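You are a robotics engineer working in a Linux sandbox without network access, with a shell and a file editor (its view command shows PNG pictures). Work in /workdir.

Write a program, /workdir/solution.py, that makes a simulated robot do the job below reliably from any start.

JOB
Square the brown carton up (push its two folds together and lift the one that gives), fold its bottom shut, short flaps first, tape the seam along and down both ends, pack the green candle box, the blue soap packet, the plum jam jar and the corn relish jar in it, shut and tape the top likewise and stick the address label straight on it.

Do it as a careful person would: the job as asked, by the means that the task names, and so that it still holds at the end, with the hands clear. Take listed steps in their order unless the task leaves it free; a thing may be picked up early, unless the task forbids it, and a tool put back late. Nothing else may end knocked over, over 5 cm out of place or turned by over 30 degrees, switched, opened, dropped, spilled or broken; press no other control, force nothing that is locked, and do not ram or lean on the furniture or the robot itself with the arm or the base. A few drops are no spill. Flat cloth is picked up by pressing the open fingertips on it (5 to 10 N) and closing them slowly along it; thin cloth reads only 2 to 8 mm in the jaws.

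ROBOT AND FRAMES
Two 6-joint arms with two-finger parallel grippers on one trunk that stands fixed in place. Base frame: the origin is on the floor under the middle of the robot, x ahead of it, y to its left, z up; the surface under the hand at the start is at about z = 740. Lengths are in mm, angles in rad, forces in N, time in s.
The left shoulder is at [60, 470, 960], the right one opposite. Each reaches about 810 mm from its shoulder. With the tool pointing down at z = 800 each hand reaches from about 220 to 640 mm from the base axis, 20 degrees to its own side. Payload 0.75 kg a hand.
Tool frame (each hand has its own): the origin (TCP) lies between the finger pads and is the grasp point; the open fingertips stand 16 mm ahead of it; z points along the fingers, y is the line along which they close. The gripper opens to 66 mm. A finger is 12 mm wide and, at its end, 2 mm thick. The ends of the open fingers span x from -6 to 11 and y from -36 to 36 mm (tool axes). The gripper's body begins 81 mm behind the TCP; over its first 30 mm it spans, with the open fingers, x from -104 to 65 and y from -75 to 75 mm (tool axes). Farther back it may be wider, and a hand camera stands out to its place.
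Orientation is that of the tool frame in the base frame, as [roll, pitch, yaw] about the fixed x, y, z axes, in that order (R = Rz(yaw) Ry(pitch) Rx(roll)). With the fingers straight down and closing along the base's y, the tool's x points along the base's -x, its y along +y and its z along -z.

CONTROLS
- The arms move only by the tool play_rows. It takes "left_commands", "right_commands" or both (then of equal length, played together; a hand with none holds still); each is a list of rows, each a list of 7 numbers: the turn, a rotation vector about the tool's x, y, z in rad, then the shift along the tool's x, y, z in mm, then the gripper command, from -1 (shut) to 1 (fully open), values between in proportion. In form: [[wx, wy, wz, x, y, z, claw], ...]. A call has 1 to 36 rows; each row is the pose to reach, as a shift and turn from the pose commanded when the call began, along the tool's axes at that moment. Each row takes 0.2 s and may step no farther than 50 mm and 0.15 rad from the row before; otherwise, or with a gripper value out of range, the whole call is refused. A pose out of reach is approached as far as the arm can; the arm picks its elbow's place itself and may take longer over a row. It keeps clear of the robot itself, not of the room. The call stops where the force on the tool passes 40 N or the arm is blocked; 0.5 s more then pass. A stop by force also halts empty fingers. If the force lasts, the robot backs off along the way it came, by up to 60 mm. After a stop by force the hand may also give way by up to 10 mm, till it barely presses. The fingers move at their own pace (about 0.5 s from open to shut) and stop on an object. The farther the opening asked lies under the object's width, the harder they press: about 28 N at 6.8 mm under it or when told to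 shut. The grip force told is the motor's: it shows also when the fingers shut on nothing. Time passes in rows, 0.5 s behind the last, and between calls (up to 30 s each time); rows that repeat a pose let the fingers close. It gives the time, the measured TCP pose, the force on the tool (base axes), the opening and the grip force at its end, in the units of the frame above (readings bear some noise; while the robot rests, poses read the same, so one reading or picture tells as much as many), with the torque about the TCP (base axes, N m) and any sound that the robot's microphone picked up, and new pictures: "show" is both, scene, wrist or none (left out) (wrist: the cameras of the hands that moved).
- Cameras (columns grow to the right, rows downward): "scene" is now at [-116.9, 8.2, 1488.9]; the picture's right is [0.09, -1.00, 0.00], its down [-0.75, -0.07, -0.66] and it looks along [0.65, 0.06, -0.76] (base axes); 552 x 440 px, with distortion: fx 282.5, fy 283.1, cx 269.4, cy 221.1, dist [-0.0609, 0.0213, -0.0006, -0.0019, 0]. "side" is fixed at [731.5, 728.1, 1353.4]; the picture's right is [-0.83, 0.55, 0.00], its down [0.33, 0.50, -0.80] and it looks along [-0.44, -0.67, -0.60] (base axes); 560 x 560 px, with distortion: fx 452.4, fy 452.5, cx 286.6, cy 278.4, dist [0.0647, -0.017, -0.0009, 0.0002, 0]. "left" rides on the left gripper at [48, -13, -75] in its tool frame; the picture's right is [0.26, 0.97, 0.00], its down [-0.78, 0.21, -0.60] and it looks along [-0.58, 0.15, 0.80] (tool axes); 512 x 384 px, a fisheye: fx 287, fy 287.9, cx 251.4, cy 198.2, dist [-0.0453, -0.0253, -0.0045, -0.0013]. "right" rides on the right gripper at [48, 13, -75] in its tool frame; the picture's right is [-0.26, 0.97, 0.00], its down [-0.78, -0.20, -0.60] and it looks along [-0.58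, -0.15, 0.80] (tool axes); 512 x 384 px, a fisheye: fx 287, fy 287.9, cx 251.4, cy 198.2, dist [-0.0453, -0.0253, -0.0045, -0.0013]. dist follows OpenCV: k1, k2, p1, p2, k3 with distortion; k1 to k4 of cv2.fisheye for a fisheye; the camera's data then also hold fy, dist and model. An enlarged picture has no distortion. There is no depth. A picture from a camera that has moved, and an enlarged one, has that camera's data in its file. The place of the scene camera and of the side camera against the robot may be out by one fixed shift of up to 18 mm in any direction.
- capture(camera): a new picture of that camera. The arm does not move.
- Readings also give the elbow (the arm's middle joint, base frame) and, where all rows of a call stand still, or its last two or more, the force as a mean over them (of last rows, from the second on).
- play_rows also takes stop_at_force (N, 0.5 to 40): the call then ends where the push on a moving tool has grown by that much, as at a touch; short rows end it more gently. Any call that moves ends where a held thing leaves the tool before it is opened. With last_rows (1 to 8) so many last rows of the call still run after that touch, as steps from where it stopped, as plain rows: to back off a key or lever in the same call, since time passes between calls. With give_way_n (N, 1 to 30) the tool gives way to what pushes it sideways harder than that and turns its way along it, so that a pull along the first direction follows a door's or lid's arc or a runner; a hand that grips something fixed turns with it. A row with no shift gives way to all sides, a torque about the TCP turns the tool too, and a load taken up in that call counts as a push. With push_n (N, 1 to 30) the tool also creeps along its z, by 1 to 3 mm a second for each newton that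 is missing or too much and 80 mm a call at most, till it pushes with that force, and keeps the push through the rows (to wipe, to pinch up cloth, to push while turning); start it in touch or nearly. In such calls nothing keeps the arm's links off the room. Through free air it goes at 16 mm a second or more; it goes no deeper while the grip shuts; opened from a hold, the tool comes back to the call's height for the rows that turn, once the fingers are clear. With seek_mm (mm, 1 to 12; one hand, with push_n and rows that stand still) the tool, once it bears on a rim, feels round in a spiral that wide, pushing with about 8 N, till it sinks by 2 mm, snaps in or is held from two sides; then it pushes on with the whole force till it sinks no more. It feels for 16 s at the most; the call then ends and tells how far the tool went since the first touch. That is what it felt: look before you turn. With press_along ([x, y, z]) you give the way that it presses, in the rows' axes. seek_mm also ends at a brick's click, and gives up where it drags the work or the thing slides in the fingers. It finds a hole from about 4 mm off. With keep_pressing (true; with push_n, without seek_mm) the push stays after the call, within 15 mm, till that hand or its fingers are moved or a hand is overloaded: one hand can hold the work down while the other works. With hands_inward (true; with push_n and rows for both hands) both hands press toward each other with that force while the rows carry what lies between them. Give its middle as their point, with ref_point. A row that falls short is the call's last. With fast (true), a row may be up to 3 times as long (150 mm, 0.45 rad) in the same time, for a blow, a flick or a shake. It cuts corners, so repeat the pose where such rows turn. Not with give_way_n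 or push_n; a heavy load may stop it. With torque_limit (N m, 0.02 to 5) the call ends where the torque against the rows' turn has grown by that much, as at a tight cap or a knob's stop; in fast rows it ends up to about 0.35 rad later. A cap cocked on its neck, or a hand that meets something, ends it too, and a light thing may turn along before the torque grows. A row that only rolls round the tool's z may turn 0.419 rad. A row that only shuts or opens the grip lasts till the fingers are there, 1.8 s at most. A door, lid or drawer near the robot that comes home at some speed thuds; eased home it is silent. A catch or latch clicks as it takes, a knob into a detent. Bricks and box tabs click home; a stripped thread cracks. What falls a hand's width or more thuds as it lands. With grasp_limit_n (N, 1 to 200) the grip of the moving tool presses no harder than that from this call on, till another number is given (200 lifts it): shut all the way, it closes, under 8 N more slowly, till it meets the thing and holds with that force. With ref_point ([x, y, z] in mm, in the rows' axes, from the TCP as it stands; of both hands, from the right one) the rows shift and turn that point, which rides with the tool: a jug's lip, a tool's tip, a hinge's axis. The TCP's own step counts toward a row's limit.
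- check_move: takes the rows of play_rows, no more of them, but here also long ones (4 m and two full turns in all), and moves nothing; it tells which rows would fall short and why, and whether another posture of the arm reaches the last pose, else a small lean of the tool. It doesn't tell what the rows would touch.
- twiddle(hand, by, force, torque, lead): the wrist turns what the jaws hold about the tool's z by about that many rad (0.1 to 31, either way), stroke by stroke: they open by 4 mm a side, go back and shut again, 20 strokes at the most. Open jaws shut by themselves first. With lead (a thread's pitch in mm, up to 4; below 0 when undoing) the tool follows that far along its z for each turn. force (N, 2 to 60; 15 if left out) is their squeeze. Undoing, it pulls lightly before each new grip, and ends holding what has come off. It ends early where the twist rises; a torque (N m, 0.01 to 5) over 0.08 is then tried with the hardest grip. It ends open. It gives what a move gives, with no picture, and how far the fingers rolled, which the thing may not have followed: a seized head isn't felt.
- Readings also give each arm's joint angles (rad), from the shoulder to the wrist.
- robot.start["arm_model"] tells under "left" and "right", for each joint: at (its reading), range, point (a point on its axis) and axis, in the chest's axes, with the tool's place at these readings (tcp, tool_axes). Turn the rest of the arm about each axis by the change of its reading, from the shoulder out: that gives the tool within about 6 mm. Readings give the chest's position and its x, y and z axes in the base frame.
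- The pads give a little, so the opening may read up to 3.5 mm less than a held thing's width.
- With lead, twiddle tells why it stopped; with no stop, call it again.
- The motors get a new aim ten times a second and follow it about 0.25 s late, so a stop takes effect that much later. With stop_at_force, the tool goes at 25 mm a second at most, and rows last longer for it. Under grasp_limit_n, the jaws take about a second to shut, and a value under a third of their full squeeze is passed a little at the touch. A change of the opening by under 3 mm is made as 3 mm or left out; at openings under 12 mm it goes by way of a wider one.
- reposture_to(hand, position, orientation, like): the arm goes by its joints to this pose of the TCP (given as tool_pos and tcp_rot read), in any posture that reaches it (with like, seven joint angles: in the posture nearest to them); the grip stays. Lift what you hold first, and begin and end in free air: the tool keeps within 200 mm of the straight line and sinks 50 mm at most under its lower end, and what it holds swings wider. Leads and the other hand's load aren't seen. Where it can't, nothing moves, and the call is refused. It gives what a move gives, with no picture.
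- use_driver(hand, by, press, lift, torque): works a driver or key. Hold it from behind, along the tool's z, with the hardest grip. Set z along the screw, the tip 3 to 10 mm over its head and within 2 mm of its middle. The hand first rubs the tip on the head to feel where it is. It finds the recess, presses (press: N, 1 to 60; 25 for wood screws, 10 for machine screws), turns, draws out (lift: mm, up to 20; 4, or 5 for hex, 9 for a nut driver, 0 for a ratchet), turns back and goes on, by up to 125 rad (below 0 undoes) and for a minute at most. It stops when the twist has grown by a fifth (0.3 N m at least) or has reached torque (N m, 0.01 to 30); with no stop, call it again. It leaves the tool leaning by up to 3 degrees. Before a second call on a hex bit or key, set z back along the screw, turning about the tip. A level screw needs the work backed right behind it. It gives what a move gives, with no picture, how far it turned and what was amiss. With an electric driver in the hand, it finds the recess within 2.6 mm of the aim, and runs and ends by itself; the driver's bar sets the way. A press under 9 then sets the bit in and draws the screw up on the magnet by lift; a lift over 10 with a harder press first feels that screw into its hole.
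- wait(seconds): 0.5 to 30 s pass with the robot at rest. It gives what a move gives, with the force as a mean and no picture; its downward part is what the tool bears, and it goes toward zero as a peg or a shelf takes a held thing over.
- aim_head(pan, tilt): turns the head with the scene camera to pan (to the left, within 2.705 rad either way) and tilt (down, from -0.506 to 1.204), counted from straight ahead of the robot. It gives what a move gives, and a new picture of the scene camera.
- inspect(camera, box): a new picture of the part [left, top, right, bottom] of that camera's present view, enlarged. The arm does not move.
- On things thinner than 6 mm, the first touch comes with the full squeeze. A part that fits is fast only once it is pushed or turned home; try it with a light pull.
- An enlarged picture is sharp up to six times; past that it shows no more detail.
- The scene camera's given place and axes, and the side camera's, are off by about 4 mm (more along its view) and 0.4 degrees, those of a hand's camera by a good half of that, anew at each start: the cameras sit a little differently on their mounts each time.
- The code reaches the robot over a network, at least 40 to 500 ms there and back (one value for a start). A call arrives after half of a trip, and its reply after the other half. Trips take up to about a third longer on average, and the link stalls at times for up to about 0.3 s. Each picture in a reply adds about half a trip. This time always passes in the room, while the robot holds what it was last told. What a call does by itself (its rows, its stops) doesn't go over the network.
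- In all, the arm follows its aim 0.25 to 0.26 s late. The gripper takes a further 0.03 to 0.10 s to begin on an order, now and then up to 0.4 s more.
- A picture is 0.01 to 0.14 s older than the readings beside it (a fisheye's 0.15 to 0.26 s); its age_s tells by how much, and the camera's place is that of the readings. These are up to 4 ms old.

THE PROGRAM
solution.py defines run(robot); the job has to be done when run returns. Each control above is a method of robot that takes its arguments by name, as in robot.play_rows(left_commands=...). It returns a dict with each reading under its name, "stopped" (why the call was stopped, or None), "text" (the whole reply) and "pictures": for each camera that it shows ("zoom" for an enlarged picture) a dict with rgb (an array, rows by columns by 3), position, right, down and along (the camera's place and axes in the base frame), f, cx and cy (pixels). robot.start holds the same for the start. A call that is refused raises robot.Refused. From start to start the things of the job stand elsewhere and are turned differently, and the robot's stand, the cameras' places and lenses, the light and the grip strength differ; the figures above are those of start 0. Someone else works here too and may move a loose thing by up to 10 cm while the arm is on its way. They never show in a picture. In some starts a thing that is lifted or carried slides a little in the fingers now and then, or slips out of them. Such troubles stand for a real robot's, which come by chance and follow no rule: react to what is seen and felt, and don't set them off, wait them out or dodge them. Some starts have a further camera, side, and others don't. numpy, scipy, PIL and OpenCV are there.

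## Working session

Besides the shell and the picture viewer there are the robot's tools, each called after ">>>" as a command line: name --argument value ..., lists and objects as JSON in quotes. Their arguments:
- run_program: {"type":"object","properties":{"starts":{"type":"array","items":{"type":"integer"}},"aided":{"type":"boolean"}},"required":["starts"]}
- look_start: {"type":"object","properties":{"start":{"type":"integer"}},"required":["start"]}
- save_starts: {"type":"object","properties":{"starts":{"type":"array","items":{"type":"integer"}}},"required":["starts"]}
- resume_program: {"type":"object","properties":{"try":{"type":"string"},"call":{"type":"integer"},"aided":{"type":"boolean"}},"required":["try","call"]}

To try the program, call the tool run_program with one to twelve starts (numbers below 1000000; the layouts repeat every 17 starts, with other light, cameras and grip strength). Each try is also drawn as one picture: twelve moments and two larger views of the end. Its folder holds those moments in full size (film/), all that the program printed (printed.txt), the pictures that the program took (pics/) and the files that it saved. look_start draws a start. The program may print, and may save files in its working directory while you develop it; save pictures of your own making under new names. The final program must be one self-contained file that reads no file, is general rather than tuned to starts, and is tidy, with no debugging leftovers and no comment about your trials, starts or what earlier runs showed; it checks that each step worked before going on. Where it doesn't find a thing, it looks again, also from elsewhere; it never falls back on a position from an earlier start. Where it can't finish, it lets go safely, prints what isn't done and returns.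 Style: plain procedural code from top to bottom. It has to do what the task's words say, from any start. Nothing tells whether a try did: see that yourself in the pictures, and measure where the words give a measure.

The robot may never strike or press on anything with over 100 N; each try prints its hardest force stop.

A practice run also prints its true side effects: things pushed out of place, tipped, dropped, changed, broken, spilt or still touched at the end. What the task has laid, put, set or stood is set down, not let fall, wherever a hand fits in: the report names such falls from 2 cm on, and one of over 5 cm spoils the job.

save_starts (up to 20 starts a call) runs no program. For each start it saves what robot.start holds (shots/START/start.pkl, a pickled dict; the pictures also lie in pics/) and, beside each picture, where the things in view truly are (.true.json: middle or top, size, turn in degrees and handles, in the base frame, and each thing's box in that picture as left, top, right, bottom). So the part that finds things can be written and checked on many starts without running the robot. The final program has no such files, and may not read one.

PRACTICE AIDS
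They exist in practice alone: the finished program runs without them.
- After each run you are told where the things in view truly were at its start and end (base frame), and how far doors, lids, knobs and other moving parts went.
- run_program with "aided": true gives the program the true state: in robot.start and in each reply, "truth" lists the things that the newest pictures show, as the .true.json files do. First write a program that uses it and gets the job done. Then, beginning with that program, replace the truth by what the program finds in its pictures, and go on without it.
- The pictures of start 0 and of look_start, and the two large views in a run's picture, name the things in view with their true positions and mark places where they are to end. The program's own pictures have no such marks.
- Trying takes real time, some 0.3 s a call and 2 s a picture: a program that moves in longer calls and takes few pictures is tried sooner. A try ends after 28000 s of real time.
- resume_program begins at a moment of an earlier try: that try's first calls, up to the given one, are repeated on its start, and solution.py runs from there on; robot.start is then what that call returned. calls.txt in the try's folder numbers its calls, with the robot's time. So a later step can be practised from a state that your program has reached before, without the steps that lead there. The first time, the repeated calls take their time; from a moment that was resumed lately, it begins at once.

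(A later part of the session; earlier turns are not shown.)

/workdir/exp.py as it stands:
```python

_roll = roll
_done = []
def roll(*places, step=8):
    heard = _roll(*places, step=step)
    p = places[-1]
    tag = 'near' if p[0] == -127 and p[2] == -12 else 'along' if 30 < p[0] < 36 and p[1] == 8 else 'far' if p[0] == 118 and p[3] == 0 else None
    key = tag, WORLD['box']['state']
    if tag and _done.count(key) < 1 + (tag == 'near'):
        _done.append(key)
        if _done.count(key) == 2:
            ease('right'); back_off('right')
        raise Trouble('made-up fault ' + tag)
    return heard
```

```bash
cd /workdir && ls && rm -f exp.py && wc -l core.py model.py sight.py look1.py work*.py dev.py && cat work5.py
```

```text
core.py
dev.py
dry.py
dry_more.py
exp.py
fallback_101.py
final.py
final_solution.py
lib2.py
look1.py
mk.py
model.py
old
pics
runs
shots
sight.py
solution.py
stages.txt
start0
tmp
vis.py
work1.py
work2.py
work3.py
work4.py
work5.py
   563 core.py
    58 model.py
   253 sight.py
   265 look1.py
   465 work1.py
   340 work2.py
   286 work3.py
   148 work4.py
   155 work5.py
   123 dev.py
  2656 total


# ------------------------------------------------------------ the whole job

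def draw_gun_clear():
    """Flaps that no tape holds yet spring up, so from the near end the gun goes round the carton."""
    position, R = pose('left')
    (a, b, c), (u, n) = where(position + R @ WORLD['hold'][0]), box_axes()
    if where(position)[0] < -100 and b < 100:
        roll(on_near_wall(-152, min(c, 30)), *WAY_TO_NEAR_END[::-1], step=15)
    else:
        nudge('left', (c < 3 and a > 110) * max(0, 150 - a) * u)
        nudge('left', (a > 130) * max(0, 130 - b) * n)
        nudge('left', max(0, 50 - c) * Z)


def set_down():
    """Put what the left hand holds back where it was taken."""
    if not WORLD['held'] or gap('left') < 12:
        return
    name, keys = WORLD['held']
    if name in GOODS:
        nudge('left', max(0, keys[1][0][2] + 200 - aim('left')[0][2]) * Z)
        travel('left', choose('left', [keys[:2]])[1], 0)
        move('left', shifted(keys[1], Z, 0), step=12)
        let_go(keys[1][2])
    else:
        draw_gun_clear()
        put_gun_back()
    set_thing(name, [*WORLD['things'][name][0][:2], WORLD['things'][name][1]])


def give_up_load():
    """What cannot be put back is lowered until something bears it."""
    if WORLD['held']:
        name, WORLD['held'], ARM['left']['load'] = WORLD['held'][0], None, None
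        set_thing(name, [*WORLD['things'][name][0][:2], WORLD['things'][name][1]])
        if gap('left') > 12:
            feel({'left': -Z}, 400, 5)


def back_off(hand):
    if aim(hand)[2] == 0 and gap(hand) > 1:
        jaws(hand, min(OPEN, gap(hand) + 25))
    withdraw(hand, 30, step=10)
    nudge(hand, 50 * Z, step=15)


def do_if_possible(*steps):
    for step, *arguments in steps:
        try:
            step(*arguments)
        except (Trouble, LINK['robot'].Refused) as trouble:
            print(trouble)


def stand_back():
    """After a mishap, put the load back, stop pressing, let go of all but the label and take the hands clear."""
    do_if_possible((set_down,))
    ease(*HANDS)
    if WORLD['label']:
        do_if_possible((back_off, 'left'), (raise_label,), (park, 'left'))
    else:
        do_if_possible((back_off, 'right'), (set_down,), (set_down,), (give_up_load,), (back_off, 'left'),
                       (park, 'right'), (park, 'left'))


def look_again():
    """Find the carton, in any of the states that a mishap may have left it in, and the loose things."""
    yaws = range(-45, 46, 15)
    set_box(**likeliest(zoom(WORLD['blocks']['carton'][0], 400), [{}, *WORLD['doubts']], yaws))
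    look_at_carton(yaws, reach=200, hands_free=True)
    if WORLD['taped'] != 'upright':
        look_at_goods()


def attempt(step, *arguments):
    """Each step can be begun again from what the cameras show."""
    WORLD['doubts'] = []
    for mishaps in range(6):
        try:
            if mishaps and 'station' in WORLD:
                look_again()
                if WORLD['box']['state'] != 'lying' and min(WORLD['box']['folds']) > 30 and not WORLD['label']:
                    do_if_possible((push_into_place,))
            return step(*arguments)
        except Exception as trouble:
            print(f'{step.__name__}: {trouble}'); log_trouble(trouble)
            stand_back()
    raise Trouble('given up')


def seal():
    """Shut the long flaps and tape them, unless that is done; tape over what is left bare."""
    if WORLD['taped'] != WORLD['box']['state']:
        if WORLD['box']['folds'][0] < 0:
            shut_top()
        else:
            fold_long_flaps()
        tape_seam()
    for passes in range(3):
        bare = bare_places()
        if not bare.any():
            return
        if bare.mean() > 0.6:
            WORLD['taped'] = None
        if passes == 2 or not WORLD['taped']:
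            raise Trouble('the tape does not cover the seam and both ends')
        look_at_goods()
        push_into_place()
        hold_taped_seam()
        tape_seam()


def check_gun():
    look_at_goods()
    straighten_gun()


def turn_top_up():
    if bottom_is_up():
        set_box(state='standing', folds=[90, 92, 90, 92])
        clear_goods()
        if yaw_of(WORLD['box']['u']) > 39:
            turn_to(STATION_YAW)
        turn_over()
        if bottom_is_up():
            raise Trouble('the carton has not turned over')
    set_box(state='upright', folds=[0, 0, 0, 0])
    look_at_carton()


JOB = {'finding the things': [(survey,), (calibrate,)],
       'squaring the carton up': [(open_carton,)],
       'shutting and taping the bottom': [(fold_bottom_short_flaps,), (turn_for_taping,), (seal,), (check_gun,)],
       'turning the carton over': [(turn_top_up,), (turn_for_taping,), (spread_flaps,)],
       **{f'packing the {name}': [(pack, name)] for name in PLACES},
       'shutting and taping the top': [(seal,)],
       'sticking the label on': [(lay_label,), (let_label_go,), (press_label,)],
       'putting the tape gun back': [(check_gun,)]}


def run(robot):
    connect(robot)
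    WORLD.update(blocks={}, things={}, held=None, label=None, taped=None)
    for done, steps in enumerate(JOB.values()):
        try:
            for step in steps:
                attempt(*step)
        except Trouble:
            if WORLD['label']:
                do_if_possible((feel, {'right': -Z}, 210, 5), (let_label_go,))
            print('Not done:', ', '.join(list(JOB)[done:]))
            return
    print('The carton is packed, taped and labelled.')
```

```bash
cd /workdir && sed -n 1,140p work3.py
```

```text
# --------------------------------------------------- turning over and packing

FLOOR = 2 * CARD + TABLE - RIM['upright']
# Where each good goes: a, b, height over the floor, its tilt as it is let go, the hand's pitch.
PLACES = {'green candle box': (38, -56, 0, 20, 0), 'blue soap packet': (38, -55, 40, 16, 0),
          'plum jam jar': (68, 20, 0, 0, 12), 'corn relish jar': (0, 20, 0, 0, -15)}


def flipping_keys(hand, aside, yaw, way, lead, swing, flip):
    """Two fingertips on one long wall roll the carton over; shut tips (way=0) are its pivot.

    The tips hold on card only where they meet it nearly square.
    """
    start, first = WORLD['box']['middle'], yaw_of(WORLD['box']['u'])
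    keys = []
    for share, angle, height in ((0, 0, 110), (0, 0, 145), (1, 0, 165), (1, 12, 175), (1, 28, 188), (1, 50, 190),
                                 (1, 70, 186), (1, 90, 178), (1, 110, 170), (1, 130, 163), (1, 150, 150),
                                 (1, 168, 128), (1, 183, 104), (1, 183, 72)):
        out = heading(first + share * (yaw - first) + 90 * SIDE[hand])
        point = start + share * (WORLD['station'] + aside * Y - start) + (SHORT / 2 + 3) * out + height * Z
        roll = way * (angle + lead)
        along, slant = turn(out, roll) @ np.cross(out, Z), 12 * cosd(roll) + swing * sind(roll)
        slant += 6 * cosd(roll) * (height < 100)
        keys.append(tips_at(point, axes(-turn(along, slant) @ out, flip * along), OPEN * abs(way)))
    return [shifted(keys[0], SIDE[hand] * out * box_axes()[1]) for out in (35, 8)] + keys


def turning_keys(side, yaw, swing, flip):
    off, lean = yaw_of(WORLD['box']['u']) - yaw, 50 if WORLD['box']['state'] == 'standing' else 66
    R, way = slanting(swing - 90 * side, lean, flip), 85 * np.radians(abs(off) + 2)
    return [tips_at(at(85 * side * np.sign(off), side * (SHORT / 2 + 9 + b), c), R, 0)
            for b, c in ((55, 10), (15, -22), (-way, -22), (55, -5))]


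def turn_to(yaw):
    """Push the long walls near opposite ends."""
    keys = approach({h: lambda h=h: [turning_keys(SIDE[h], yaw, swing, flip) for swing in (0, -20) for flip in (1, -1)]
                     for h in HANDS}, look_at_carton)
    play({h: k[1:] for h, k in keys.items()}, step=7)
    set_box(u=heading(yaw))
    look_at_carton()


def pushing_keys(azimuth, way, swing, lean, flip):
    inward, half = turn(Z, azimuth) @ WORLD['box']['u'], (SHORT if azimuth % 180 else LONG) / 2
    return [tips_at(at(0, 0, c) + (on - half - 9) * inward, slanting(azimuth + swing, lean, flip), 0)
            for on, c in ((-25, 25), (-14, -22), (way, -22), (way - 25, 25))]


def push_into_place():
    """Push the shut carton back to where it is taped, by the middle of one wall at a time."""
    middle, yaw = taping_place()
    for hand, azimuth in (('left', 180), ('right', 0), ('left', -90), ('right', 90)):
        way = (middle - WORLD['box']['middle']) @ turn(Z, azimuth) @ WORLD['box']['u']
        if way > 18:
            keys = approach({hand: lambda: [pushing_keys(azimuth, way, swing, lean, flip) for swing in (0, -25, 35, 65)
                                            for lean in (50, 35, 20) for flip in (1, -1)]}, look_at_carton)[hand]
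            move(hand, *keys[1:], step=7)
            park(hand)
            look_at_carton()
    if abs(yaw_of(WORLD['box']['u']) - yaw) > 5:
        turn_to(yaw)
        park(*HANDS)


def turn_over():
    def options(hand, *place):
        ways = [(way, lead, swing) for lead in (15, 32) for swing in (6, -6) for way in (1, -1)]
        return [flipping_keys(hand, *place, *way, flip) for way in (ways if hand == 'right' else [(0, 0, 0)])
                for flip in (1, -1)]

    plan = max([(aside, yaw) for aside in (0, 25, 50) for yaw in (24, 12, 0)],
               key=lambda plan: sum(rate(h, options(h, *plan))[0] for h in HANDS))
    log('   option', plan)
    keys = approach({h: lambda h=h: options(h, *plan) for h in HANDS}, look_at_carton)
    n = box_axes()[1]
    inward = {h: -SIDE[h] * n for h in HANDS}
    play({h: k[1:2] for h, k in keys.items()}, step=15)
    before = {h: lag(h, inward[h]) for h in HANDS}
    for _ in range(8):
        play({h: [shifted(aim(h), 4 * inward[h])] for h in HANDS})
        if sum(lag(h, inward[h]) - before[h] for h in HANDS) > 7 or DRY:
            break
    else:
        raise Trouble('the carton is not between the hands')
    fix = {h: n * ((pose(h)[0] - k[2][0]) @ n) for h, k in keys.items()}
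    for h in HANDS:
        ARM[h]['force'] = 8 * inward[h]
    play({h: [shifted(k[2], fix[h])] * 2 for h, k in keys.items()})
    log(fix); note('clamped')
    for a, b in ((3, 4), (4, 10), (10, 16)):
        across = unit((keys['left'][b - 1][0] - keys['right'][b - 1][0]) * [1, 1, 0])
        for h in HANDS:
            inward[h] = -SIDE[h] * across
            ARM[h]['force'] = 8 * inward[h]
        play({h: [shifted(key, fix[h]) for key in k[a:b]] for h, k in keys.items()}, step=8, bend=5)
        note(f'key {b}'); peek()
    set_box(state='upright', folds=[0, 0, 0, 0], wall=180 - WORLD['box']['wall'],
            middle=WORLD['station'] + plan[0] * Y, u=heading(plan[1]))
    ease(*HANDS)
    play({h: [shifted(aim(h), up * Z - out * inward[h]) for out, up in ((13, 0), (14, 0), (18, 60), (45, 85))]
          for h in HANDS}, step=10)


def spreading_keys(side, swing, flip):
    """The shut fingers lay a long flap outward from inside; it springs half way back."""
    R = slanting(swing - 90 * side, 30, flip)
    keys = [tips_at(on_long_flap(side, 0, 62, fold) - side * box_axes()[1] * 9 * cosd(fold), R, 0)
            for fold in (22, 10, 0, -15, -30, -45, -60, -75, -82)]
    return [shifted(keys[0], 70 * Z), *keys, shifted(keys[-1], 110 * Z)]


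def spread_flaps():
    keys = approach({h: lambda h=h: [spreading_keys(SIDE[h], swing, flip) for swing in (0, 25, -25) for flip in (1, -1)]
                     for h in HANDS}, look_at_carton, ('carton',))
    play({h: k[1:-1] for h, k in keys.items()}, step=9)
    note('spread'); peek()
    play({h: k[-1:] for h, k in keys.items()}, step=14)
    set_box(folds=[-40, 0, -40, 0])
    look_at_carton()
    park('right')


def grip_on(name, yaw, pitch):
    """The key that has a good between the open jaws, with the camera's side toward yaw."""
    centre, height = WORLD['things'][name][0], GOODS[name][2]
    return tips_at(centre + (height / 2 - 6 - 0.57 * height) * Z, leaning(heading(yaw), pitch), OPEN)


def grips_on(name, pitch):
    yaws = range(0, 360, 30) if 'jar' in name else WORLD['things'][name][1] + np.array([0, 180])
    return [grip_on(name, yaw, pitch) for yaw in yaws]


def take(name, options):
    keys = grip(name, options, GOODS[name][1])
    position, R, _ = keys[1]
    centre, half, turned = WORLD['blocks'].pop(name)
```

```bash
cd /workdir && sed -n 140,290p work3.py; cat work4.py
```

```text
    centre, half, turned = WORLD['blocks'].pop(name)
    ARM['left']['load'] = np.array([[*R.T @ (centre + s * (half[0] - half[1]) * turned[:, 0] - position),
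                                     np.hypot(half[1], half[2])] for s in (1, -1)])
    return keys


def let_go(opening):
    ARM['left']['load'] = WORLD['held'] = None
    jaws('left', opening)


def room_at(name, point, low_keys):
    """The room that a good at this point leaves to the carton, to the hand that packs it and to the left hand's keys."""
    half, turned = np.array(GOODS[name]) / 2, turn(Z, WORLD['things'][name][1])
    station = block(WORLD['station'] + 14 * Y, [LONG + 80, SHORT + 84, 400], turn(Z, 39))
    spread = block(WORLD['station'] + 20 * Y, [LONG + 10, SHORT + 120, 400], turn(Z, 44))
    return min(distance_to_block(point, station) - half[0], distance_to_block(point, spread) - 42,
               *[hand_room(shifted(key, 0, 0), (point, half, turned)) for key in low_keys])


def free_place(name, low_keys):
    """The nearest place out of the way among the other things, and how high a good is lifted to it."""
    start, radius = WORLD['things'][name][0], np.hypot(*GOODS[name][:2]) / 2 - 8 * ('jar' in name)
    front = min(WORLD['things'][good][0][0] for good in GOODS)
    gun = WORLD['things']['red tape gun'][0]
    found = []
    for x in np.arange(max(front, 240), gun[0], 15):
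        for y in np.arange(start[1], gun[1] + 160, 15):
            place = np.array([x, y, start[2]])
            room = np.min([distance_to_block(np.linspace(start, place, 12), other) - radius
                           for key, other in WORLD['blocks'].items() if key != name], 0)
            lift = 7 if room.min() >= min(12, room[0]) else 85
            cost = (np.linalg.norm(place - start) + lift + 20 * max(0, 35 - room_at(name, place, low_keys))
                    + 20 * max(0, 35 - room[-1]))
            found.append((cost, place, lift))
    return min(found, key=lambda f: f[0])[1:]


def set_aside(name, low_keys):
    def options():
        place, lift = free_place(name, low_keys)
        way = place - WORLD['things'][name][0]
        return [[shifted(k, 70 * Z), k, shifted(k, lift * Z, 0), (k[0] + way + lift * Z, turn(Z, swing) @ k[1], 0),
                 (k[0] + way, turn(Z, swing) @ k[1], 0)]
                for swing in (0, 50) for pitch in (0, 12, -12) for k in grips_on(name, pitch)]

    keys = take(name, options)
    centre, yaw = WORLD['things'][name]
    place = centre + keys[-1][0] - keys[1][0]
    log('   option: slide', name, centre[:2], place[:2], (keys[2][0] - keys[1][0])[2], [round(room_at(name, p, low_keys)) for p in (centre, place)])
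    move('left', *keys[2:], step=12)
    let_go(OPEN)
    set_thing(name, [*place[:2], yaw + angle_between(keys[1][1], keys[-1][1])])
    nudge('left', 80 * Z)


def clear_goods():
    """Set those goods aside that stand where the carton is made up."""
    low_keys = [flipping_keys('left', 15, yaw, 0, 0, 0, 1)[-1] for yaw in (24, 34)]
    if WORLD['box']['wall'] < 60:
        low_keys += fold_path('left', [2], fold_ways()['left'])[1:3]
    for name in sorted(GOODS, key=lambda name: -WORLD['things'][name][0][1]):
        if room_at(name, WORLD['things'][name][0], low_keys) <= 8:
            set_aside(name, low_keys)


def draw_open_carton(middle, yaw):
    """The right hand pinches the near flap from above and draws the carton there."""
    def keys(lean, flip):
        def key(middle, u, opening):
            n = np.cross(Z, u)
            point = middle - (LONG / 2 + 2) * u - 40 * n + (RIM['upright'] - TABLE + 56) * Z
            return tips_at(point, axes(n * sind(lean) - Z * cosd(lean), flip * u), opening)

        pinch, there = key(WORLD['box']['middle'], WORLD['box']['u'], 50), key(middle, heading(yaw), 0)
        return [shifted(pinch, 50 * Z), pinch, there, shifted(there, 0, 50), shifted(there, 60 * Z, 50)]

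    park('left')
    way = approach({'right': lambda: [keys(lean, flip) for lean in (0, 12) for flip in (1, -1)]}, look_at_carton)['right']
    move('right', way[1], step=15)
    jaws('right', 0)
    if not 1 < gap('right') < 7:
        raise Trouble('the near flap is not between the fingers')
    move('right', way[2], step=9)
    set_box(middle=middle, u=heading(yaw))
    jaws('right', 50)
    move('right', way[-1])
    park('right')
    look_at_carton()


def free_grips(name, least):
    """Ways to lift a good, empty where the carton is in the way; close to its flaps, the hand may lean away."""
    carton = WORLD['blocks']['carton']
    close = 'jar' not in name and distance_to_block(WORLD['things'][name][0], carton) < 70
    return [[shifted(k, 70 * Z), k, shifted(k, 110 * Z, 0)] if hand_room(k, carton) > least and (close or not more) else []
            for more in (0, 18) for k in grips_on(name, PLACES[name][4] + more)]


def fetch_out(name):
    """Draw the carton away from a good, as far as the feeder allows, and set the good aside."""
    wall = np.linspace(at(-LONG / 2, -SHORT / 2, -50), at(LONG / 2, -SHORT / 2, -50), 9)
    way = max([0] + [way for way in range(20, 101, 10)
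                     if distance_to_block(wall - way * Y, WORLD['blocks']['feeder']).min() > 18])
    draw_open_carton(WORLD['box']['middle'] - way * Y, yaw_of(WORLD['box']['u']))
    set_aside(name, [])
    park('left')


def packing_keys(name, pitch, offset):
    """Boxes go in tilted, so that the hand keeps off the back flap."""
    a, b, c, tilt, _ = PLACES[name]
    u = WORLD['box']['u']
    keys = []
    for inward, up, least in ((1, 185, 20), (1, 110, 10), (0.5, 50, 0), (0.3, 6, 0), (0, 0, 0)):
        R = turn(u, -max(tilt, least)) @ leaning(u, pitch)
        rise = GOODS[name][2] / 2 * cosd(tilt) + GOODS[name][1] / 2 * sind(tilt) + 4
        keys.append((at(a, b + inward * 1.6 * tilt, FLOOR + c + rise + up) + R @ offset, R, 0))
    return keys


def pack(name):
    (middle, yaw), least = taping_place(), -16
    if rate('left', free_grips(name, least))[1] is None:
        fetch_out(name)
        least = -40
    if np.linalg.norm(WORLD['box']['middle'] - middle) > 30 or abs(yaw_of(WORLD['box']['u']) - yaw) > 10:
        draw_open_carton(middle, yaw)
    keys = take(name, lambda: free_grips(name, least))
    pitch = np.degrees(np.arcsin(keys[1][1][2, 0]))
    note('gripped')
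    offset = keys[1][1].T @ (keys[1][0] - WORLD['things'][name][0])
    move('left', keys[2], step=20)
    keys = approach({'left': lambda: [packing_keys(name, pitch, offset)]}, look_at_carton)['left']
    try:
        move('left', *keys[1:3], step=16)
        settle('left')
        move('left', *keys[3:], step=7)
    except Trouble as trouble:
        print(f'{name}: {trouble}')
    note('placed'); peek()
    if (pose('left')[0] - keys[-1][0])[2] > (27 if gap('left') > 20 else 60):
        raise Trouble(f'the {name} has not gone into its place')
    let_go(min(OPEN, GOODS[name][1] + 14))
    withdraw('left', 35, step=10)
    move('left', *[shifted(k, 0, aim('left')[2]) for k in keys[1::-1]], step=20)
    see_goods()


# ------------------------------------------------------ the top and the label

LABEL_PLACE = -39.0  # across the carton


def far_flap_keys(azimuth, lean, flip):
    """The shut left fingers fold the far flap and hold it on their own side of the seam."""
    R = slanting(azimuth, lean, flip)
    keys = [tips_at(on_short_flap(1, b, r, fold), R, 0)
            for fold, b, r in ((0, 0, 66), (25, 0, 62), (45, 5, 58), (70, 18, 56), (90, 28, 55), (102, 28, 55))]
    return [shifted(keys[0], 25 * box_axes()[0] + 8 * Z), *keys, shifted(keys[-1], 110 * Z + 10 * box_axes()[1])]


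def shut_top():
    """The goods lie under the far flap, so that one is held until the back flap covers it."""
    for _ in range(2):
        if abs(yaw_of(WORLD['box']['u']) - taping_place()[1]) > 7:
            turn_to(taping_place()[1])
    keys = approach({'left': lambda: [far_flap_keys(azimuth, lean, flip) for azimuth in (215, 235)
                                      for lean in (35, 28) for flip in (1, -1)],
                     'right': lambda: [creasing_keys(-1, 0, 170, roll, flip)
                                       for roll in (0, 10, -10, -20) for flip in (1, -1)]}, look_at_carton)
    half = len(keys['right']) // 2 + 1
    play({h: k[1:7] for h, k in keys.items()}, step=6)
    set_box(folds=[-40, 95, -40, 92])
    note('short flaps'); peek()
    move('right', *keys['right'][7:half], step=6)
    move('right', *keys['right'][half:], step=10)
    back = approach({'right': lambda: [back_flap_keys(-45)]}, look_at_carton, ('carton',))['right']
    move('right', *back[1:-5], step=7)
    set_box(folds=[-40, 90, 88, 92])
    note('back flap'); peek()
    move('left', keys['left'][-1], step=15)
    front = approach({'left': lambda: front_flap_options(-45)}, look_at_carton)['left']
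    move('left', *front[1:], step=7)
    hold_seam(back[-5:])


def label_key(centre, yaw, slant, flip, tilt, opening):
    """The key that has the flat label by the right corner of its free end."""
    right, ahead = heading(yaw), heading(yaw + 90)
    R = axes((ahead * sind(slant) - right * cosd(slant)) * cosd(tilt) - Z * sind(tilt), flip * Z)
    return tips_at(centre - 43 * ahead + 16 * right, R, opening)


def labelling_keys(slant, tilt, flip):
    centre, yaw = WORLD['things']['address label']
    pinch, ahead = label_key(centre, yaw, slant, flip, tilt, 36), heading(yaw + 90)
    there = label_key(at(0, LABEL_PLACE, 0), yaw_of(WORLD['box']['u']) - 90, slant, flip, 4, 0)
    return [shifted(pinch, -45 * pinch[1][:, 2] * [1, 1, 0] - 15 * ahead), pinch, shifted(pinch, 10 * Z - 10 * ahead, 0),
            shifted(pinch, 40 * Z - 20 * ahead, 0), shifted(pinch, 130 * Z - 20 * ahead, 0),
            shifted(there, 110 * Z), shifted(there, 75 * Z), shifted(there, 10 * Z)]


def pressing_options():
    """Two left fingertips press on each quarter of the label."""
    places = [at(a, LABEL_PLACE + b, -6) for a, b in ((28, 10), (-28, 10), (-28, -20), (28, -20))]
    return [[tips_at(place + up * Z, R, 27) for place in places for up in (32, 0, 32)]
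            for R in (slanting(-90, lean, flip) for lean in (15, 25, 35) for flip in (1, -1))]


def label_slip(centre, yaw):
    """See how the label, which droops from the fingers, is shifted and turned from where it should be."""
    def model(x):
        ends = np.cumsum([-57 * Y, *[28.5 * turn(X, -share * x[3]) @ Y for share in (0, 0.7, 1.1, 1.25)]], 0)
        strips = np.array([[end + 38 * s * X for end in ends[i:i + 2] for s in (1, -1)] for i in range(4)])
        return list(centre + [x[0], x[1], 0] + strips @ (turn(Z, yaw + x[2]) @ turn(Y, x[4])).T)

    picture = zoom(centre, 140)
    x, _, match = fit(picture, evidence(picture, like_paper(picture)), model, [0, 0, 0, 24, -4], [8, 8, 8, 6, 2],
                      (40, 30, 20, 12, 8, 5, 4, 4))
    log('   label in hand', x, round(match, 2))
    if match > 0.3:
        return np.append(x[:2] - np.clip(x[:2], -5, 5), 0), x[2]
    place, turned = WORLD['things']['address label']
    if find(zoom(place, 180), 'address label', place, [turned], 40) > 0.3:
        WORLD['label'] = None
        raise Trouble('the label is still on the feeder')
    return np.zeros(3), 0


def check_label():
    picture, yaw = look_at_carton(), yaw_of(WORLD['box']['u']) - 90
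    up = (RIM['upright'] + 2 - TABLE - LOOKS['address label'][1]) * Z
    x, match, _ = locate(picture, 2 * like_paper(picture) - 1, lambda x: [thing_parts('address label', x)[0] + up],
                         [(*at(0, LABEL_PLACE, 0)[:2], yaw + more) for more in (0, -15, 15)], [30, 30, 15], 40)
    log('   label on top', where(np.r_[x[:2], 0])[:2], round(x[2] - yaw, 1), round(match, 2))
    if match < 0.5 or abs(x[2] - yaw) > 8:
        raise Trouble('the label is not straight on the carton')


def take_label():
    """Pinch the label's free end and peel it off the feeder."""
    keys = approach({'right': lambda: [labelling_keys(slant, tilt, flip) for tilt in (10, 22, 30)
                                       for slant in (25, 10, 40, 2) for flip in (1, -1)]},
                    lambda: look_at('address label'), ('carton', 'arm', 'feeder'))['right']
    move('right', keys[1], step=10)
    settle('right'); see_label('at')
    WORLD['label'] = keys, at(0, LABEL_PLACE, 0), yaw_of(WORLD['box']['u'])
    move('right', *[shifted(keys[1], 3 * Z, opening) for opening in (20, 20, 0, 0, 0)]); note('shut'); fault('shut')
    move('right', *keys[2:5], step=10)


def raise_label():
    jaws('right', 0)
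    nudge('right', max(0, TABLE + 205 - aim('right')[0][2]) * Z, step=10)


def lay_label():
    """The right hand lays the label down from its far end on, and the left one holds it there."""
    park('left')
    if not WORLD['label']:
        take_label()
    keys, planned, yaw = WORLD['label']
    move('right', *keys[5:7], step=16)
    settle('right'); see_label('over')
    shift, twist = label_slip(planned + 75 * Z, yaw - 90)
    look_at_carton()
    u, n = box_axes()
    R = turn(Z, yaw_of(u) - yaw - twist)
    laid = at(0, LABEL_PLACE, 0) + R @ (keys[7][0] - planned - shift), R @ keys[7][1], 0
    move('right', *[shifted(laid, (up - 10) * Z + up**2 / 170 * u) for up in (70, 55, 40, 25, 10)], step=6); see_label('up 10')
    press = approach({'left': pressing_options}, look_at_carton, ('carton',))['left']
    move('left', press[1], step=8)
    bear('left', 14); see_label('held')


def let_label_go():
    WORLD['label'] = None
    move('right', *[shifted(aim('right'), 8 * Z, 16)] * 2)
    withdraw('right', 60, step=8); see_label('gone')
    park('right')
    ease('left')
    nudge('left', 32 * Z, step=10)


def press_label():
    keys = approach({'left': pressing_options}, look_at_carton)['left']
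    for i in range(0, len(keys), 3):
        move('left', *keys[i:i + 2], step=10)
        bear('left', 11)
        ease('left')
        move('left', keys[i + 2], step=15)
    withdraw('left', 50)
    park('left'); see_label('end')
    check_label()
```

```bash
cd /workdir && cat work2.py
```

```text
# ------------------------------------------------------------------- taping
# Gun axes: x runs from the handle to the nose, y toward the roll, z up while it lies.

SEAM = np.linspace(-108, 108, 16)
ROLLER = np.array([141, -50.5, 0])
GRIP = np.array([-55, -17, -4.0])
HELD = (turn(Y, 14) @ np.diag([1.0, -1, -1])).T  # the gun's axes in those of the tool
RAISINGS = [(toward, draw) for toward in (-119, -102) for draw in (0.7, 0.3)]
WAY_TO_NEAR_END = [(40, 170, 50, 85), (-120, 120, 50, 90), (-155, 20, 30, 90)]
GUN_BALLS = np.array([(141, -50, -14, 14), (141, -50, 14, 14), (110, -35, 0, 30), (32, 8, 0, 58),
                      (-35, -15, -5, 26), (-90, -17, 0, 16), (-140, -17, 0, 16)], float)
GUN_HULL = np.array([centre + radius * heading(yaw) + z * Z for yaw in range(0, 360, 15)
                     for centre, radius, zs in ((ROLLER, 12, (-28, 26)), ([32, 8, 0], 54, (-24, 24))) for z in zs]
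                    + [(-35, -35, -29), (-35, 10, -29)])


def gun_axes(yaw, dip, roll):
    return turn(Z, yaw) @ turn(Y, dip) @ turn(X, roll)


def gun_key(roller, G):
    """The key that brings the held gun's roller to a point and its axes to G."""
    offset, held = WORLD['hold']
    R = G @ held.T
    return roller - R @ offset, R, 0


def taping_key(a, b, c, dip, twist=0, swing=0):
    """The gun leans against the way the wrist gives; it also gives in the jaws like a spring, which twist winds up."""
    u = WORLD['box']['u']
    position, R, opening = gun_key(at(a, b, c), turn(u, 2) @ gun_axes(yaw_of(-u) + swing, dip, 90))
    return position, R @ turn(Z, twist), opening


def raising_keys(centre, yaw, toward, draw):
    """The gun is too heavy to lift lying flat, so it is turned upright with its nose on the table.

    Where it lies far out or points outward, the hand is canted to reach it.
    """
    lying = gun_axes(yaw, 0, 0)
    reach = np.linalg.norm((centre + lying @ GRIP - shoulder('left'))[:2])
    cant = np.clip(max((reach - 525) / 3.6, (yaw + 76) / 3), 0, 22)
    keys = []
    for dip, roll, share, height in ((0, cant, 0, -cant / 3), (10, 1.5 * cant, 0, 0), (25, 10 + 1.3 * cant, 0, 0),
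                                     (42, 28 + cant, 0.15, 0), (60, 42 + cant / 2, 0.4, 0), (74, 60, 0.7, 35),
                                     (80, 90, 1, 90)):
        G = gun_axes(yaw + share * (toward - yaw), dip, roll)
        nose = centre + lying @ (ROLLER + draw * (1 - cosd(dip)) * (GRIP - ROLLER))
        nose[2] = TABLE + height - ((GUN_HULL - ROLLER) @ G.T)[:, 2].min()
        keys.append(gun_key(nose, G))
    return keys + [shifted(keys[-1], 30 * Z), gun_key(nose + 110 * Z, gun_axes(-130, 82, 90))]


def grip(name, options, width, skip=('arm',)):
    """Shut the left jaws on a thing by the best of the lists of keys, whose second key is the grip."""
    for _ in range(4):
        keys = approach({'left': options}, lambda: look_from_hand(name), (*skip, name))['left']
        try:
            move('left', keys[1], step=15)
            if lag('left', -Z) < 8:
                jaws('left', 0)
            if aim('left')[2] == 0 and abs(gap('left') - width) < 7:
                WORLD['held'] = name, keys
                return keys
        except Trouble as trouble:
            print(trouble)
        move('left', shifted(aim('left'), 0, OPEN), shifted(aim('left'), 0, OPEN), keys[0])
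        park('left')
        look_at_goods()
    raise Trouble(f'the {name} cannot be gripped')


def straighten_gun():
    """A gun that has slipped out of the fingers is slid back to its place by the handle."""
    def sliding_keys(cant, pitch, flip):
        ends = [np.append(*lying) for lying in (WORLD['things']['red tape gun'], WORLD['gun home'])]
        keys = [(x[:3] + turn(Z, x[3]) @ GRIP, gun_axes(x[3], 0, cant) @ leaning(X, pitch, flip), 0)
                for x in np.linspace(*ends, 10)]
        return [shifted(keys[0], 60 * Z, 54), shifted(keys[0], 0, 54), *keys]

    def options():
        return [sliding_keys(cant, pitch, flip) for cant in (0, 15) for pitch in (0, 15, -15) for flip in (1, -1)]

    for _ in range(3):
        centre, yaw = WORLD['things']['red tape gun']
        home, home_yaw = WORLD.get('gun home', (centre, yaw))
        if abs(yaw - home_yaw) < 22 and np.linalg.norm(centre - home) < 42:
            return
        move('left', *grip('red tape gun', options, 22, ('carton', 'arm'))[3:], step=10, bend=4.5)
        set_thing('red tape gun', [*home[:2], home_yaw])
        let_go(54)
        nudge('left', 80 * Z)
        park('left')
        look_at_goods()


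def take_gun():
    """A gun that lies at the end of the arm's reach is later laid down a little nearer."""
    def options():
        taping = [taping_key(0, 150, 60, 85), taping_key(-160, 0, 0, 92), taping_key(150, 0, -35, 0)]
        return [[shifted(up[0], 60 * Z, 54), shifted(up[0], 0, 54), *up, *taping]
                for up in (raising_keys(*WORLD['things']['red tape gun'], *way) for way in RAISINGS)]

    straighten_gun()
    WORLD['hold'] = HELD @ (ROLLER - GRIP), HELD
    keys = grip('red tape gun', options, 22, ('carton', 'arm'))
    ARM['left']['load'] = np.c_[(GUN_BALLS[:, :3] - GRIP) @ HELD.T, GUN_BALLS[:, 3]]
    del WORLD['blocks']['red tape gun']
    centre, yaw = WORLD['things']['red tape gun']
    out = (centre - shoulder('left')) * [1, 1, 0]
    WORLD.setdefault('gun home', (centre - unit(out) * np.clip(np.linalg.norm(out) - 550, 5, 22), yaw))
    move('left', *keys[3:9], step=15, bend=4.5)
    move('left', *keys[9:11], step=25, bend=4.5)
    note('gun up')


def pried():
    """The angle by which the gun's handle has levered the jaws open."""
    return np.interp(gap('left'), [22, 23, 24.6, 26.9, 30.1], [0, 5, 11, 18, 26])


def look_at_held_gun():
    """See how the gun hangs in the hand, where it can slip and swing; say how well it matches."""
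    (position, R), (offset, held) = pose('left'), WORLD['hold']
    parts = [*LOOKS['red tape gun'][0][:2], slab((32, -50, -24), (125, -40, 24))]
    if gap('left') < 12:
        raise Trouble('the tape gun is not in the hand')

    def model(x):
        return [position + (x[:3] + (part - GRIP) @ (spin(x[3:]) @ HELD).T) @ R.T for part in parts]

    def fit_from(guess):
        return fit(picture, signs, model, [*guess[:5], pried()], [5, 4, 6, 3, 8, 3], (40, 30, 20, 12, 8, 5, 4, 4))

    picture = zoom(position + R @ (offset - held @ ROLLER), 210)
    signs = evidence(picture, LOOKS['red tape gun'][2](picture))
    last = np.r_[offset - held @ (ROLLER - GRIP), np.degrees(rotvec(held @ HELD.T))]
    x, _, match = fit_from(last - np.clip(last / 2, -5, 5))
    slipped = max((fit_from([slide, 0, out, 0, swing]) for slide in (0, 25, 50) for out in (0, 25)
                   for swing in (-40, -20, 0, 20)), key=lambda found: found[2] - np.linalg.norm(found[0][:3]) / 300)
    if match < 0.36 or slipped[2] > match + 0.17:
        x, _, match = slipped
    held = spin(x[3:]) @ HELD
    saw_held(x, match, held)
    if match > 0.36:
        WORLD['hold'] = x[:3] + held @ (ROLLER - GRIP), held
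    return match


def roll(*places, step=8):
    keys = [taping_key(*place) for place in places]
    check('left', keys)
    LINK['heard'] = ''
    move('left', *keys, step=step, bend=4.5)
    log('   roller', where(pose('left')[0] + pose('left')[1] @ WORLD['hold'][0]).round(), 'lag', [round(lag('left', d)) for d in (*box_axes(), Z)], 'F', [round(push('left', d)) for d in (*box_axes(), Z)], round(gap('left'),1), LINK['heard'][-40:])
    return LINK['heard']


def aim_gun(*place):
    """Bring the roller to a place in free air, and put right how the gun is seen to hang there."""
    for _ in range(3):
        move('left', taping_key(*place), step=15, bend=4.5)
        settle('left')
        before = WORLD['hold']
        if look_at_held_gun() < 0.15:
            raise Trouble('the tape gun hangs askew')
        if np.linalg.norm(WORLD['hold'][0] - before[0]) < 4 and angle_between(WORLD['hold'][1], before[1]) < 3:
            return


def on_seam(a, c):
    return a, 8, c, np.interp(a, [-112, -80, 119], [84, 82, 78])


def press_roller(a, force):
    """Step the roller down onto the seam until it bears with that force; return the height that it is aimed at."""
    look_at_carton()
    aim_gun(*on_seam(a, 26))
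    least = lag('left', -Z)
    for c in range(22, -46, -4):
        roll(on_seam(a, c))
        least = min(least, lag('left', -Z))
        if lag('left', -Z) - least > force * give('left', Z) or (DRY and c < -8):
            return c
    raise Trouble('the roller felt nothing')


def tab_end():
    """The top's tape ends above where the bottom's comes up."""
    return -55 if WORLD['box']['state'] == 'standing' else -39


def bring_gun():
    """Take the gun to the near end; where it slides in the jaws on the way, it is laid down and taken anew."""
    for allowed in (19, 22, 25, np.inf):
        take_gun()
        roll(*WAY_TO_NEAR_END, step=25)
        aim_gun(*on_near_wall(-156, -10))
        offset, held = WORLD['hold']
        if np.linalg.norm((offset - held @ (ROLLER - GRIP))[::2]) < allowed:
            return
        roll(*WAY_TO_NEAR_END[::-1], step=25)
        put_gun_back()


def on_near_wall(a, c, twist=0):
    return a, 5, c, 87, twist, 3


def tape_near_end():
    """Start the tape low on the near wall; the right hand keeps the carton from sliding.

    The hand twists the gun, which pries the jaws open, until the tape is heard to rip off the roll, and a little more.
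    """
    bear('right', 21)
    low = max(tab_end(), -46)
    for more in (6, 12):
        roll(on_near_wall(-152, low), on_near_wall(-143, low))
        for twist in range(4, 25, 4):
            if 'rip' in roll(on_near_wall(-127, low, twist), step=4) or DRY and twist > 20:
                break
        twist += more
        heard = roll(on_near_wall(-127, low, twist), on_near_wall(-127, -12, twist), step=4)
        if 'rip' in heard or more > 6 or DRY:
            break
        roll(on_near_wall(-150, -20))
        aim_gun(*on_near_wall(-156, -10))
    roll(on_near_wall(-127, -5, twist), on_near_wall(-128, 7), (-116, 5, 24, 86), step=4)


def tape_along():
    """The roller and the first stretch of tape hold the flaps, so the right hand can make way."""
    c = press_roller(-112, 8.5)
    roll(on_seam(-92, c))
    ease('right')
    u, n = box_axes()
    move('right', *[shifted(aim('right'), way) for way in (30 * Z + 10 * u, 45 * Z + 45 * u, 60 * Z + 45 * u - 150 * n)])
    for a in np.linspace(-50, 116, 5):
        if 'rip' not in roll(on_seam(a, c)) and not DRY:
            roll(on_seam(a, 26))
            c = press_roller(a - 60, 10)
            roll(on_seam(a, c))


def tape_far_end():
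    """Dab the tape over the far edge, roll it down and tip the blade against it; the right hand backs the carton.

    Where the jaws are pried open, the gun's nose runs down the wall by itself.
    """
    def stop_keys(R):
        return [tips_at(at(a, 0, c), R, OPEN) for a, c in ((-165, 20), (-140, -22), (-122, -22))]

    look_at_carton()
    keys = approach({'right': lambda: [stop_keys(slanting(0, lean, flip)) for lean in (50, 40, 30) for flip in (-1, 1)]},
                    look_at_carton)['right']
    roll((119, 0, 30, 70), step=12)
    for force in (7.5, 9, 10.5):
        roll((155, 0, 35, 35), (150, 0, 24, 0), step=12)
        look_at_carton()
        u = WORLD['box']['u']
        move('right', *stop_keys(keys[0][1])[1:], step=10)
        look_at_held_gun()
        roll((152, 0, 22, 0))
        aim_gun(152, 0, 6, 0)
        free, level = lag('left', -u), pried()
        for c in range(-2, -31, -7):
            roll((152, 0, c, 0), (152, 0, c, 0), (118, 0, c, 0), step=5)
            pressed = lag('left', -u) - free
            deep = 118 - np.clip(1.3 * (force * give('left', u) - pressed), 0, 14) * (pressed > 5)
            roll((deep, 0, c, 0), step=4)
            sunk = 3.4 * (pried() - level)
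            if sunk > 30 or c + lag('left', -Z) < -7 and lag('left', -u) - free > 5 + (118 - deep) / 5 or (DRY and c < -5):
                break
        heard = roll((deep, 0, tab_end() + sunk / 2 - np.clip(lag('left', -Z), 2, 8), 0), step=4)
        if 'rip' in heard and lag('left', -Z) < 9.5 or sunk > 30 or force > 10 or DRY:
            break
        roll((deep + 25, 0, tab_end(), 30), (165, 0, tab_end(), 50), (160, 0, 30, 50))
    roll((deep + 16, 0, tab_end() + 4, 30), (deep + 16, 0, tab_end() + 4, 62, -8), step=5)
    roll((170, 0, tab_end(), 60), (165, 30, 50, 70), step=15)
    withdraw('right', 60)


def lowering_keys():
    """With its nose on the table, the gun swings back in the jaws to how it was taken."""
    offset, held = WORLD['hold']
    WORLD['hold'] = offset + (HELD - held) @ (ROLLER - GRIP), HELD
    options = [[aim('left'), *raising_keys(*WORLD['gun home'], *way)[::-1]] for way in RAISINGS]
    return options[choose('left', options, ('carton', 'arm', 'leaflet'), held=True)[0]]


def put_gun_back():
    centre, yaw = WORLD['things']['red tape gun'] = WORLD['gun home']
    move('left', lowering_keys()[1], step=25, bend=4.5)
    settle('left')
    look_at_held_gun()
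    keys = lowering_keys()
    move('left', *keys[1:3], step=25, bend=4.5)
    move('left', *keys[3:], step=12, bend=4.5)
    set_thing('red tape gun', [*centre[:2], yaw])
    let_go(54)
    nudge('left', 80 * Z)


def is_bare(picture, places):
    """Tape is redder than the card to either side of it, and less yellow where it glares; places are (a, c)."""
    def excess(colour):
        on, beside = (np.median(sample(picture[colour], project(picture, np.array(
            [[at(a, b, c) for b in across] for a, c in places]))), 1) for across in (range(-14, 15, 4), (-60, -45, 45, 60)))
        return on - beside

    signs = excess('red') - np.minimum(excess('yellow'), 0) / 3
    log('   tape', (100 * signs).round())
    return signs < 0.035


def bare_places():
    """The head looks at the seam and the near end, the left hand at the far end."""
    u, n = box_axes()
    tab = np.array([(LONG / 2 + CARD, c) for c in (-10, -21, -32)])
    far_end = view_from_hand('left', at(LONG / 2, 0, -20), -u - 0.7 * n - 0.8 * Z, 220)
    park('right')
    return np.r_[is_bare(look_at_carton(), [*tab * [-1, 1], *[(a, 1) for a in SEAM]]),
                 is_bare(far_end, tab)]


def bottom_is_up():
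    """Either way up the carton has the same outline, so the tape has to tell."""
    top = RIM['standing'] + 1 - RIM[WORLD['box']['state']]
    return is_bare(look_at_carton(), [(a, top) for a in SEAM]).mean() < 0.35


def tape_seam():
    bring_gun()
    tape_near_end()
    tape_along()
    WORLD['taped'] = WORLD['box']['state']
    tape_far_end()
    put_gun_back()
```

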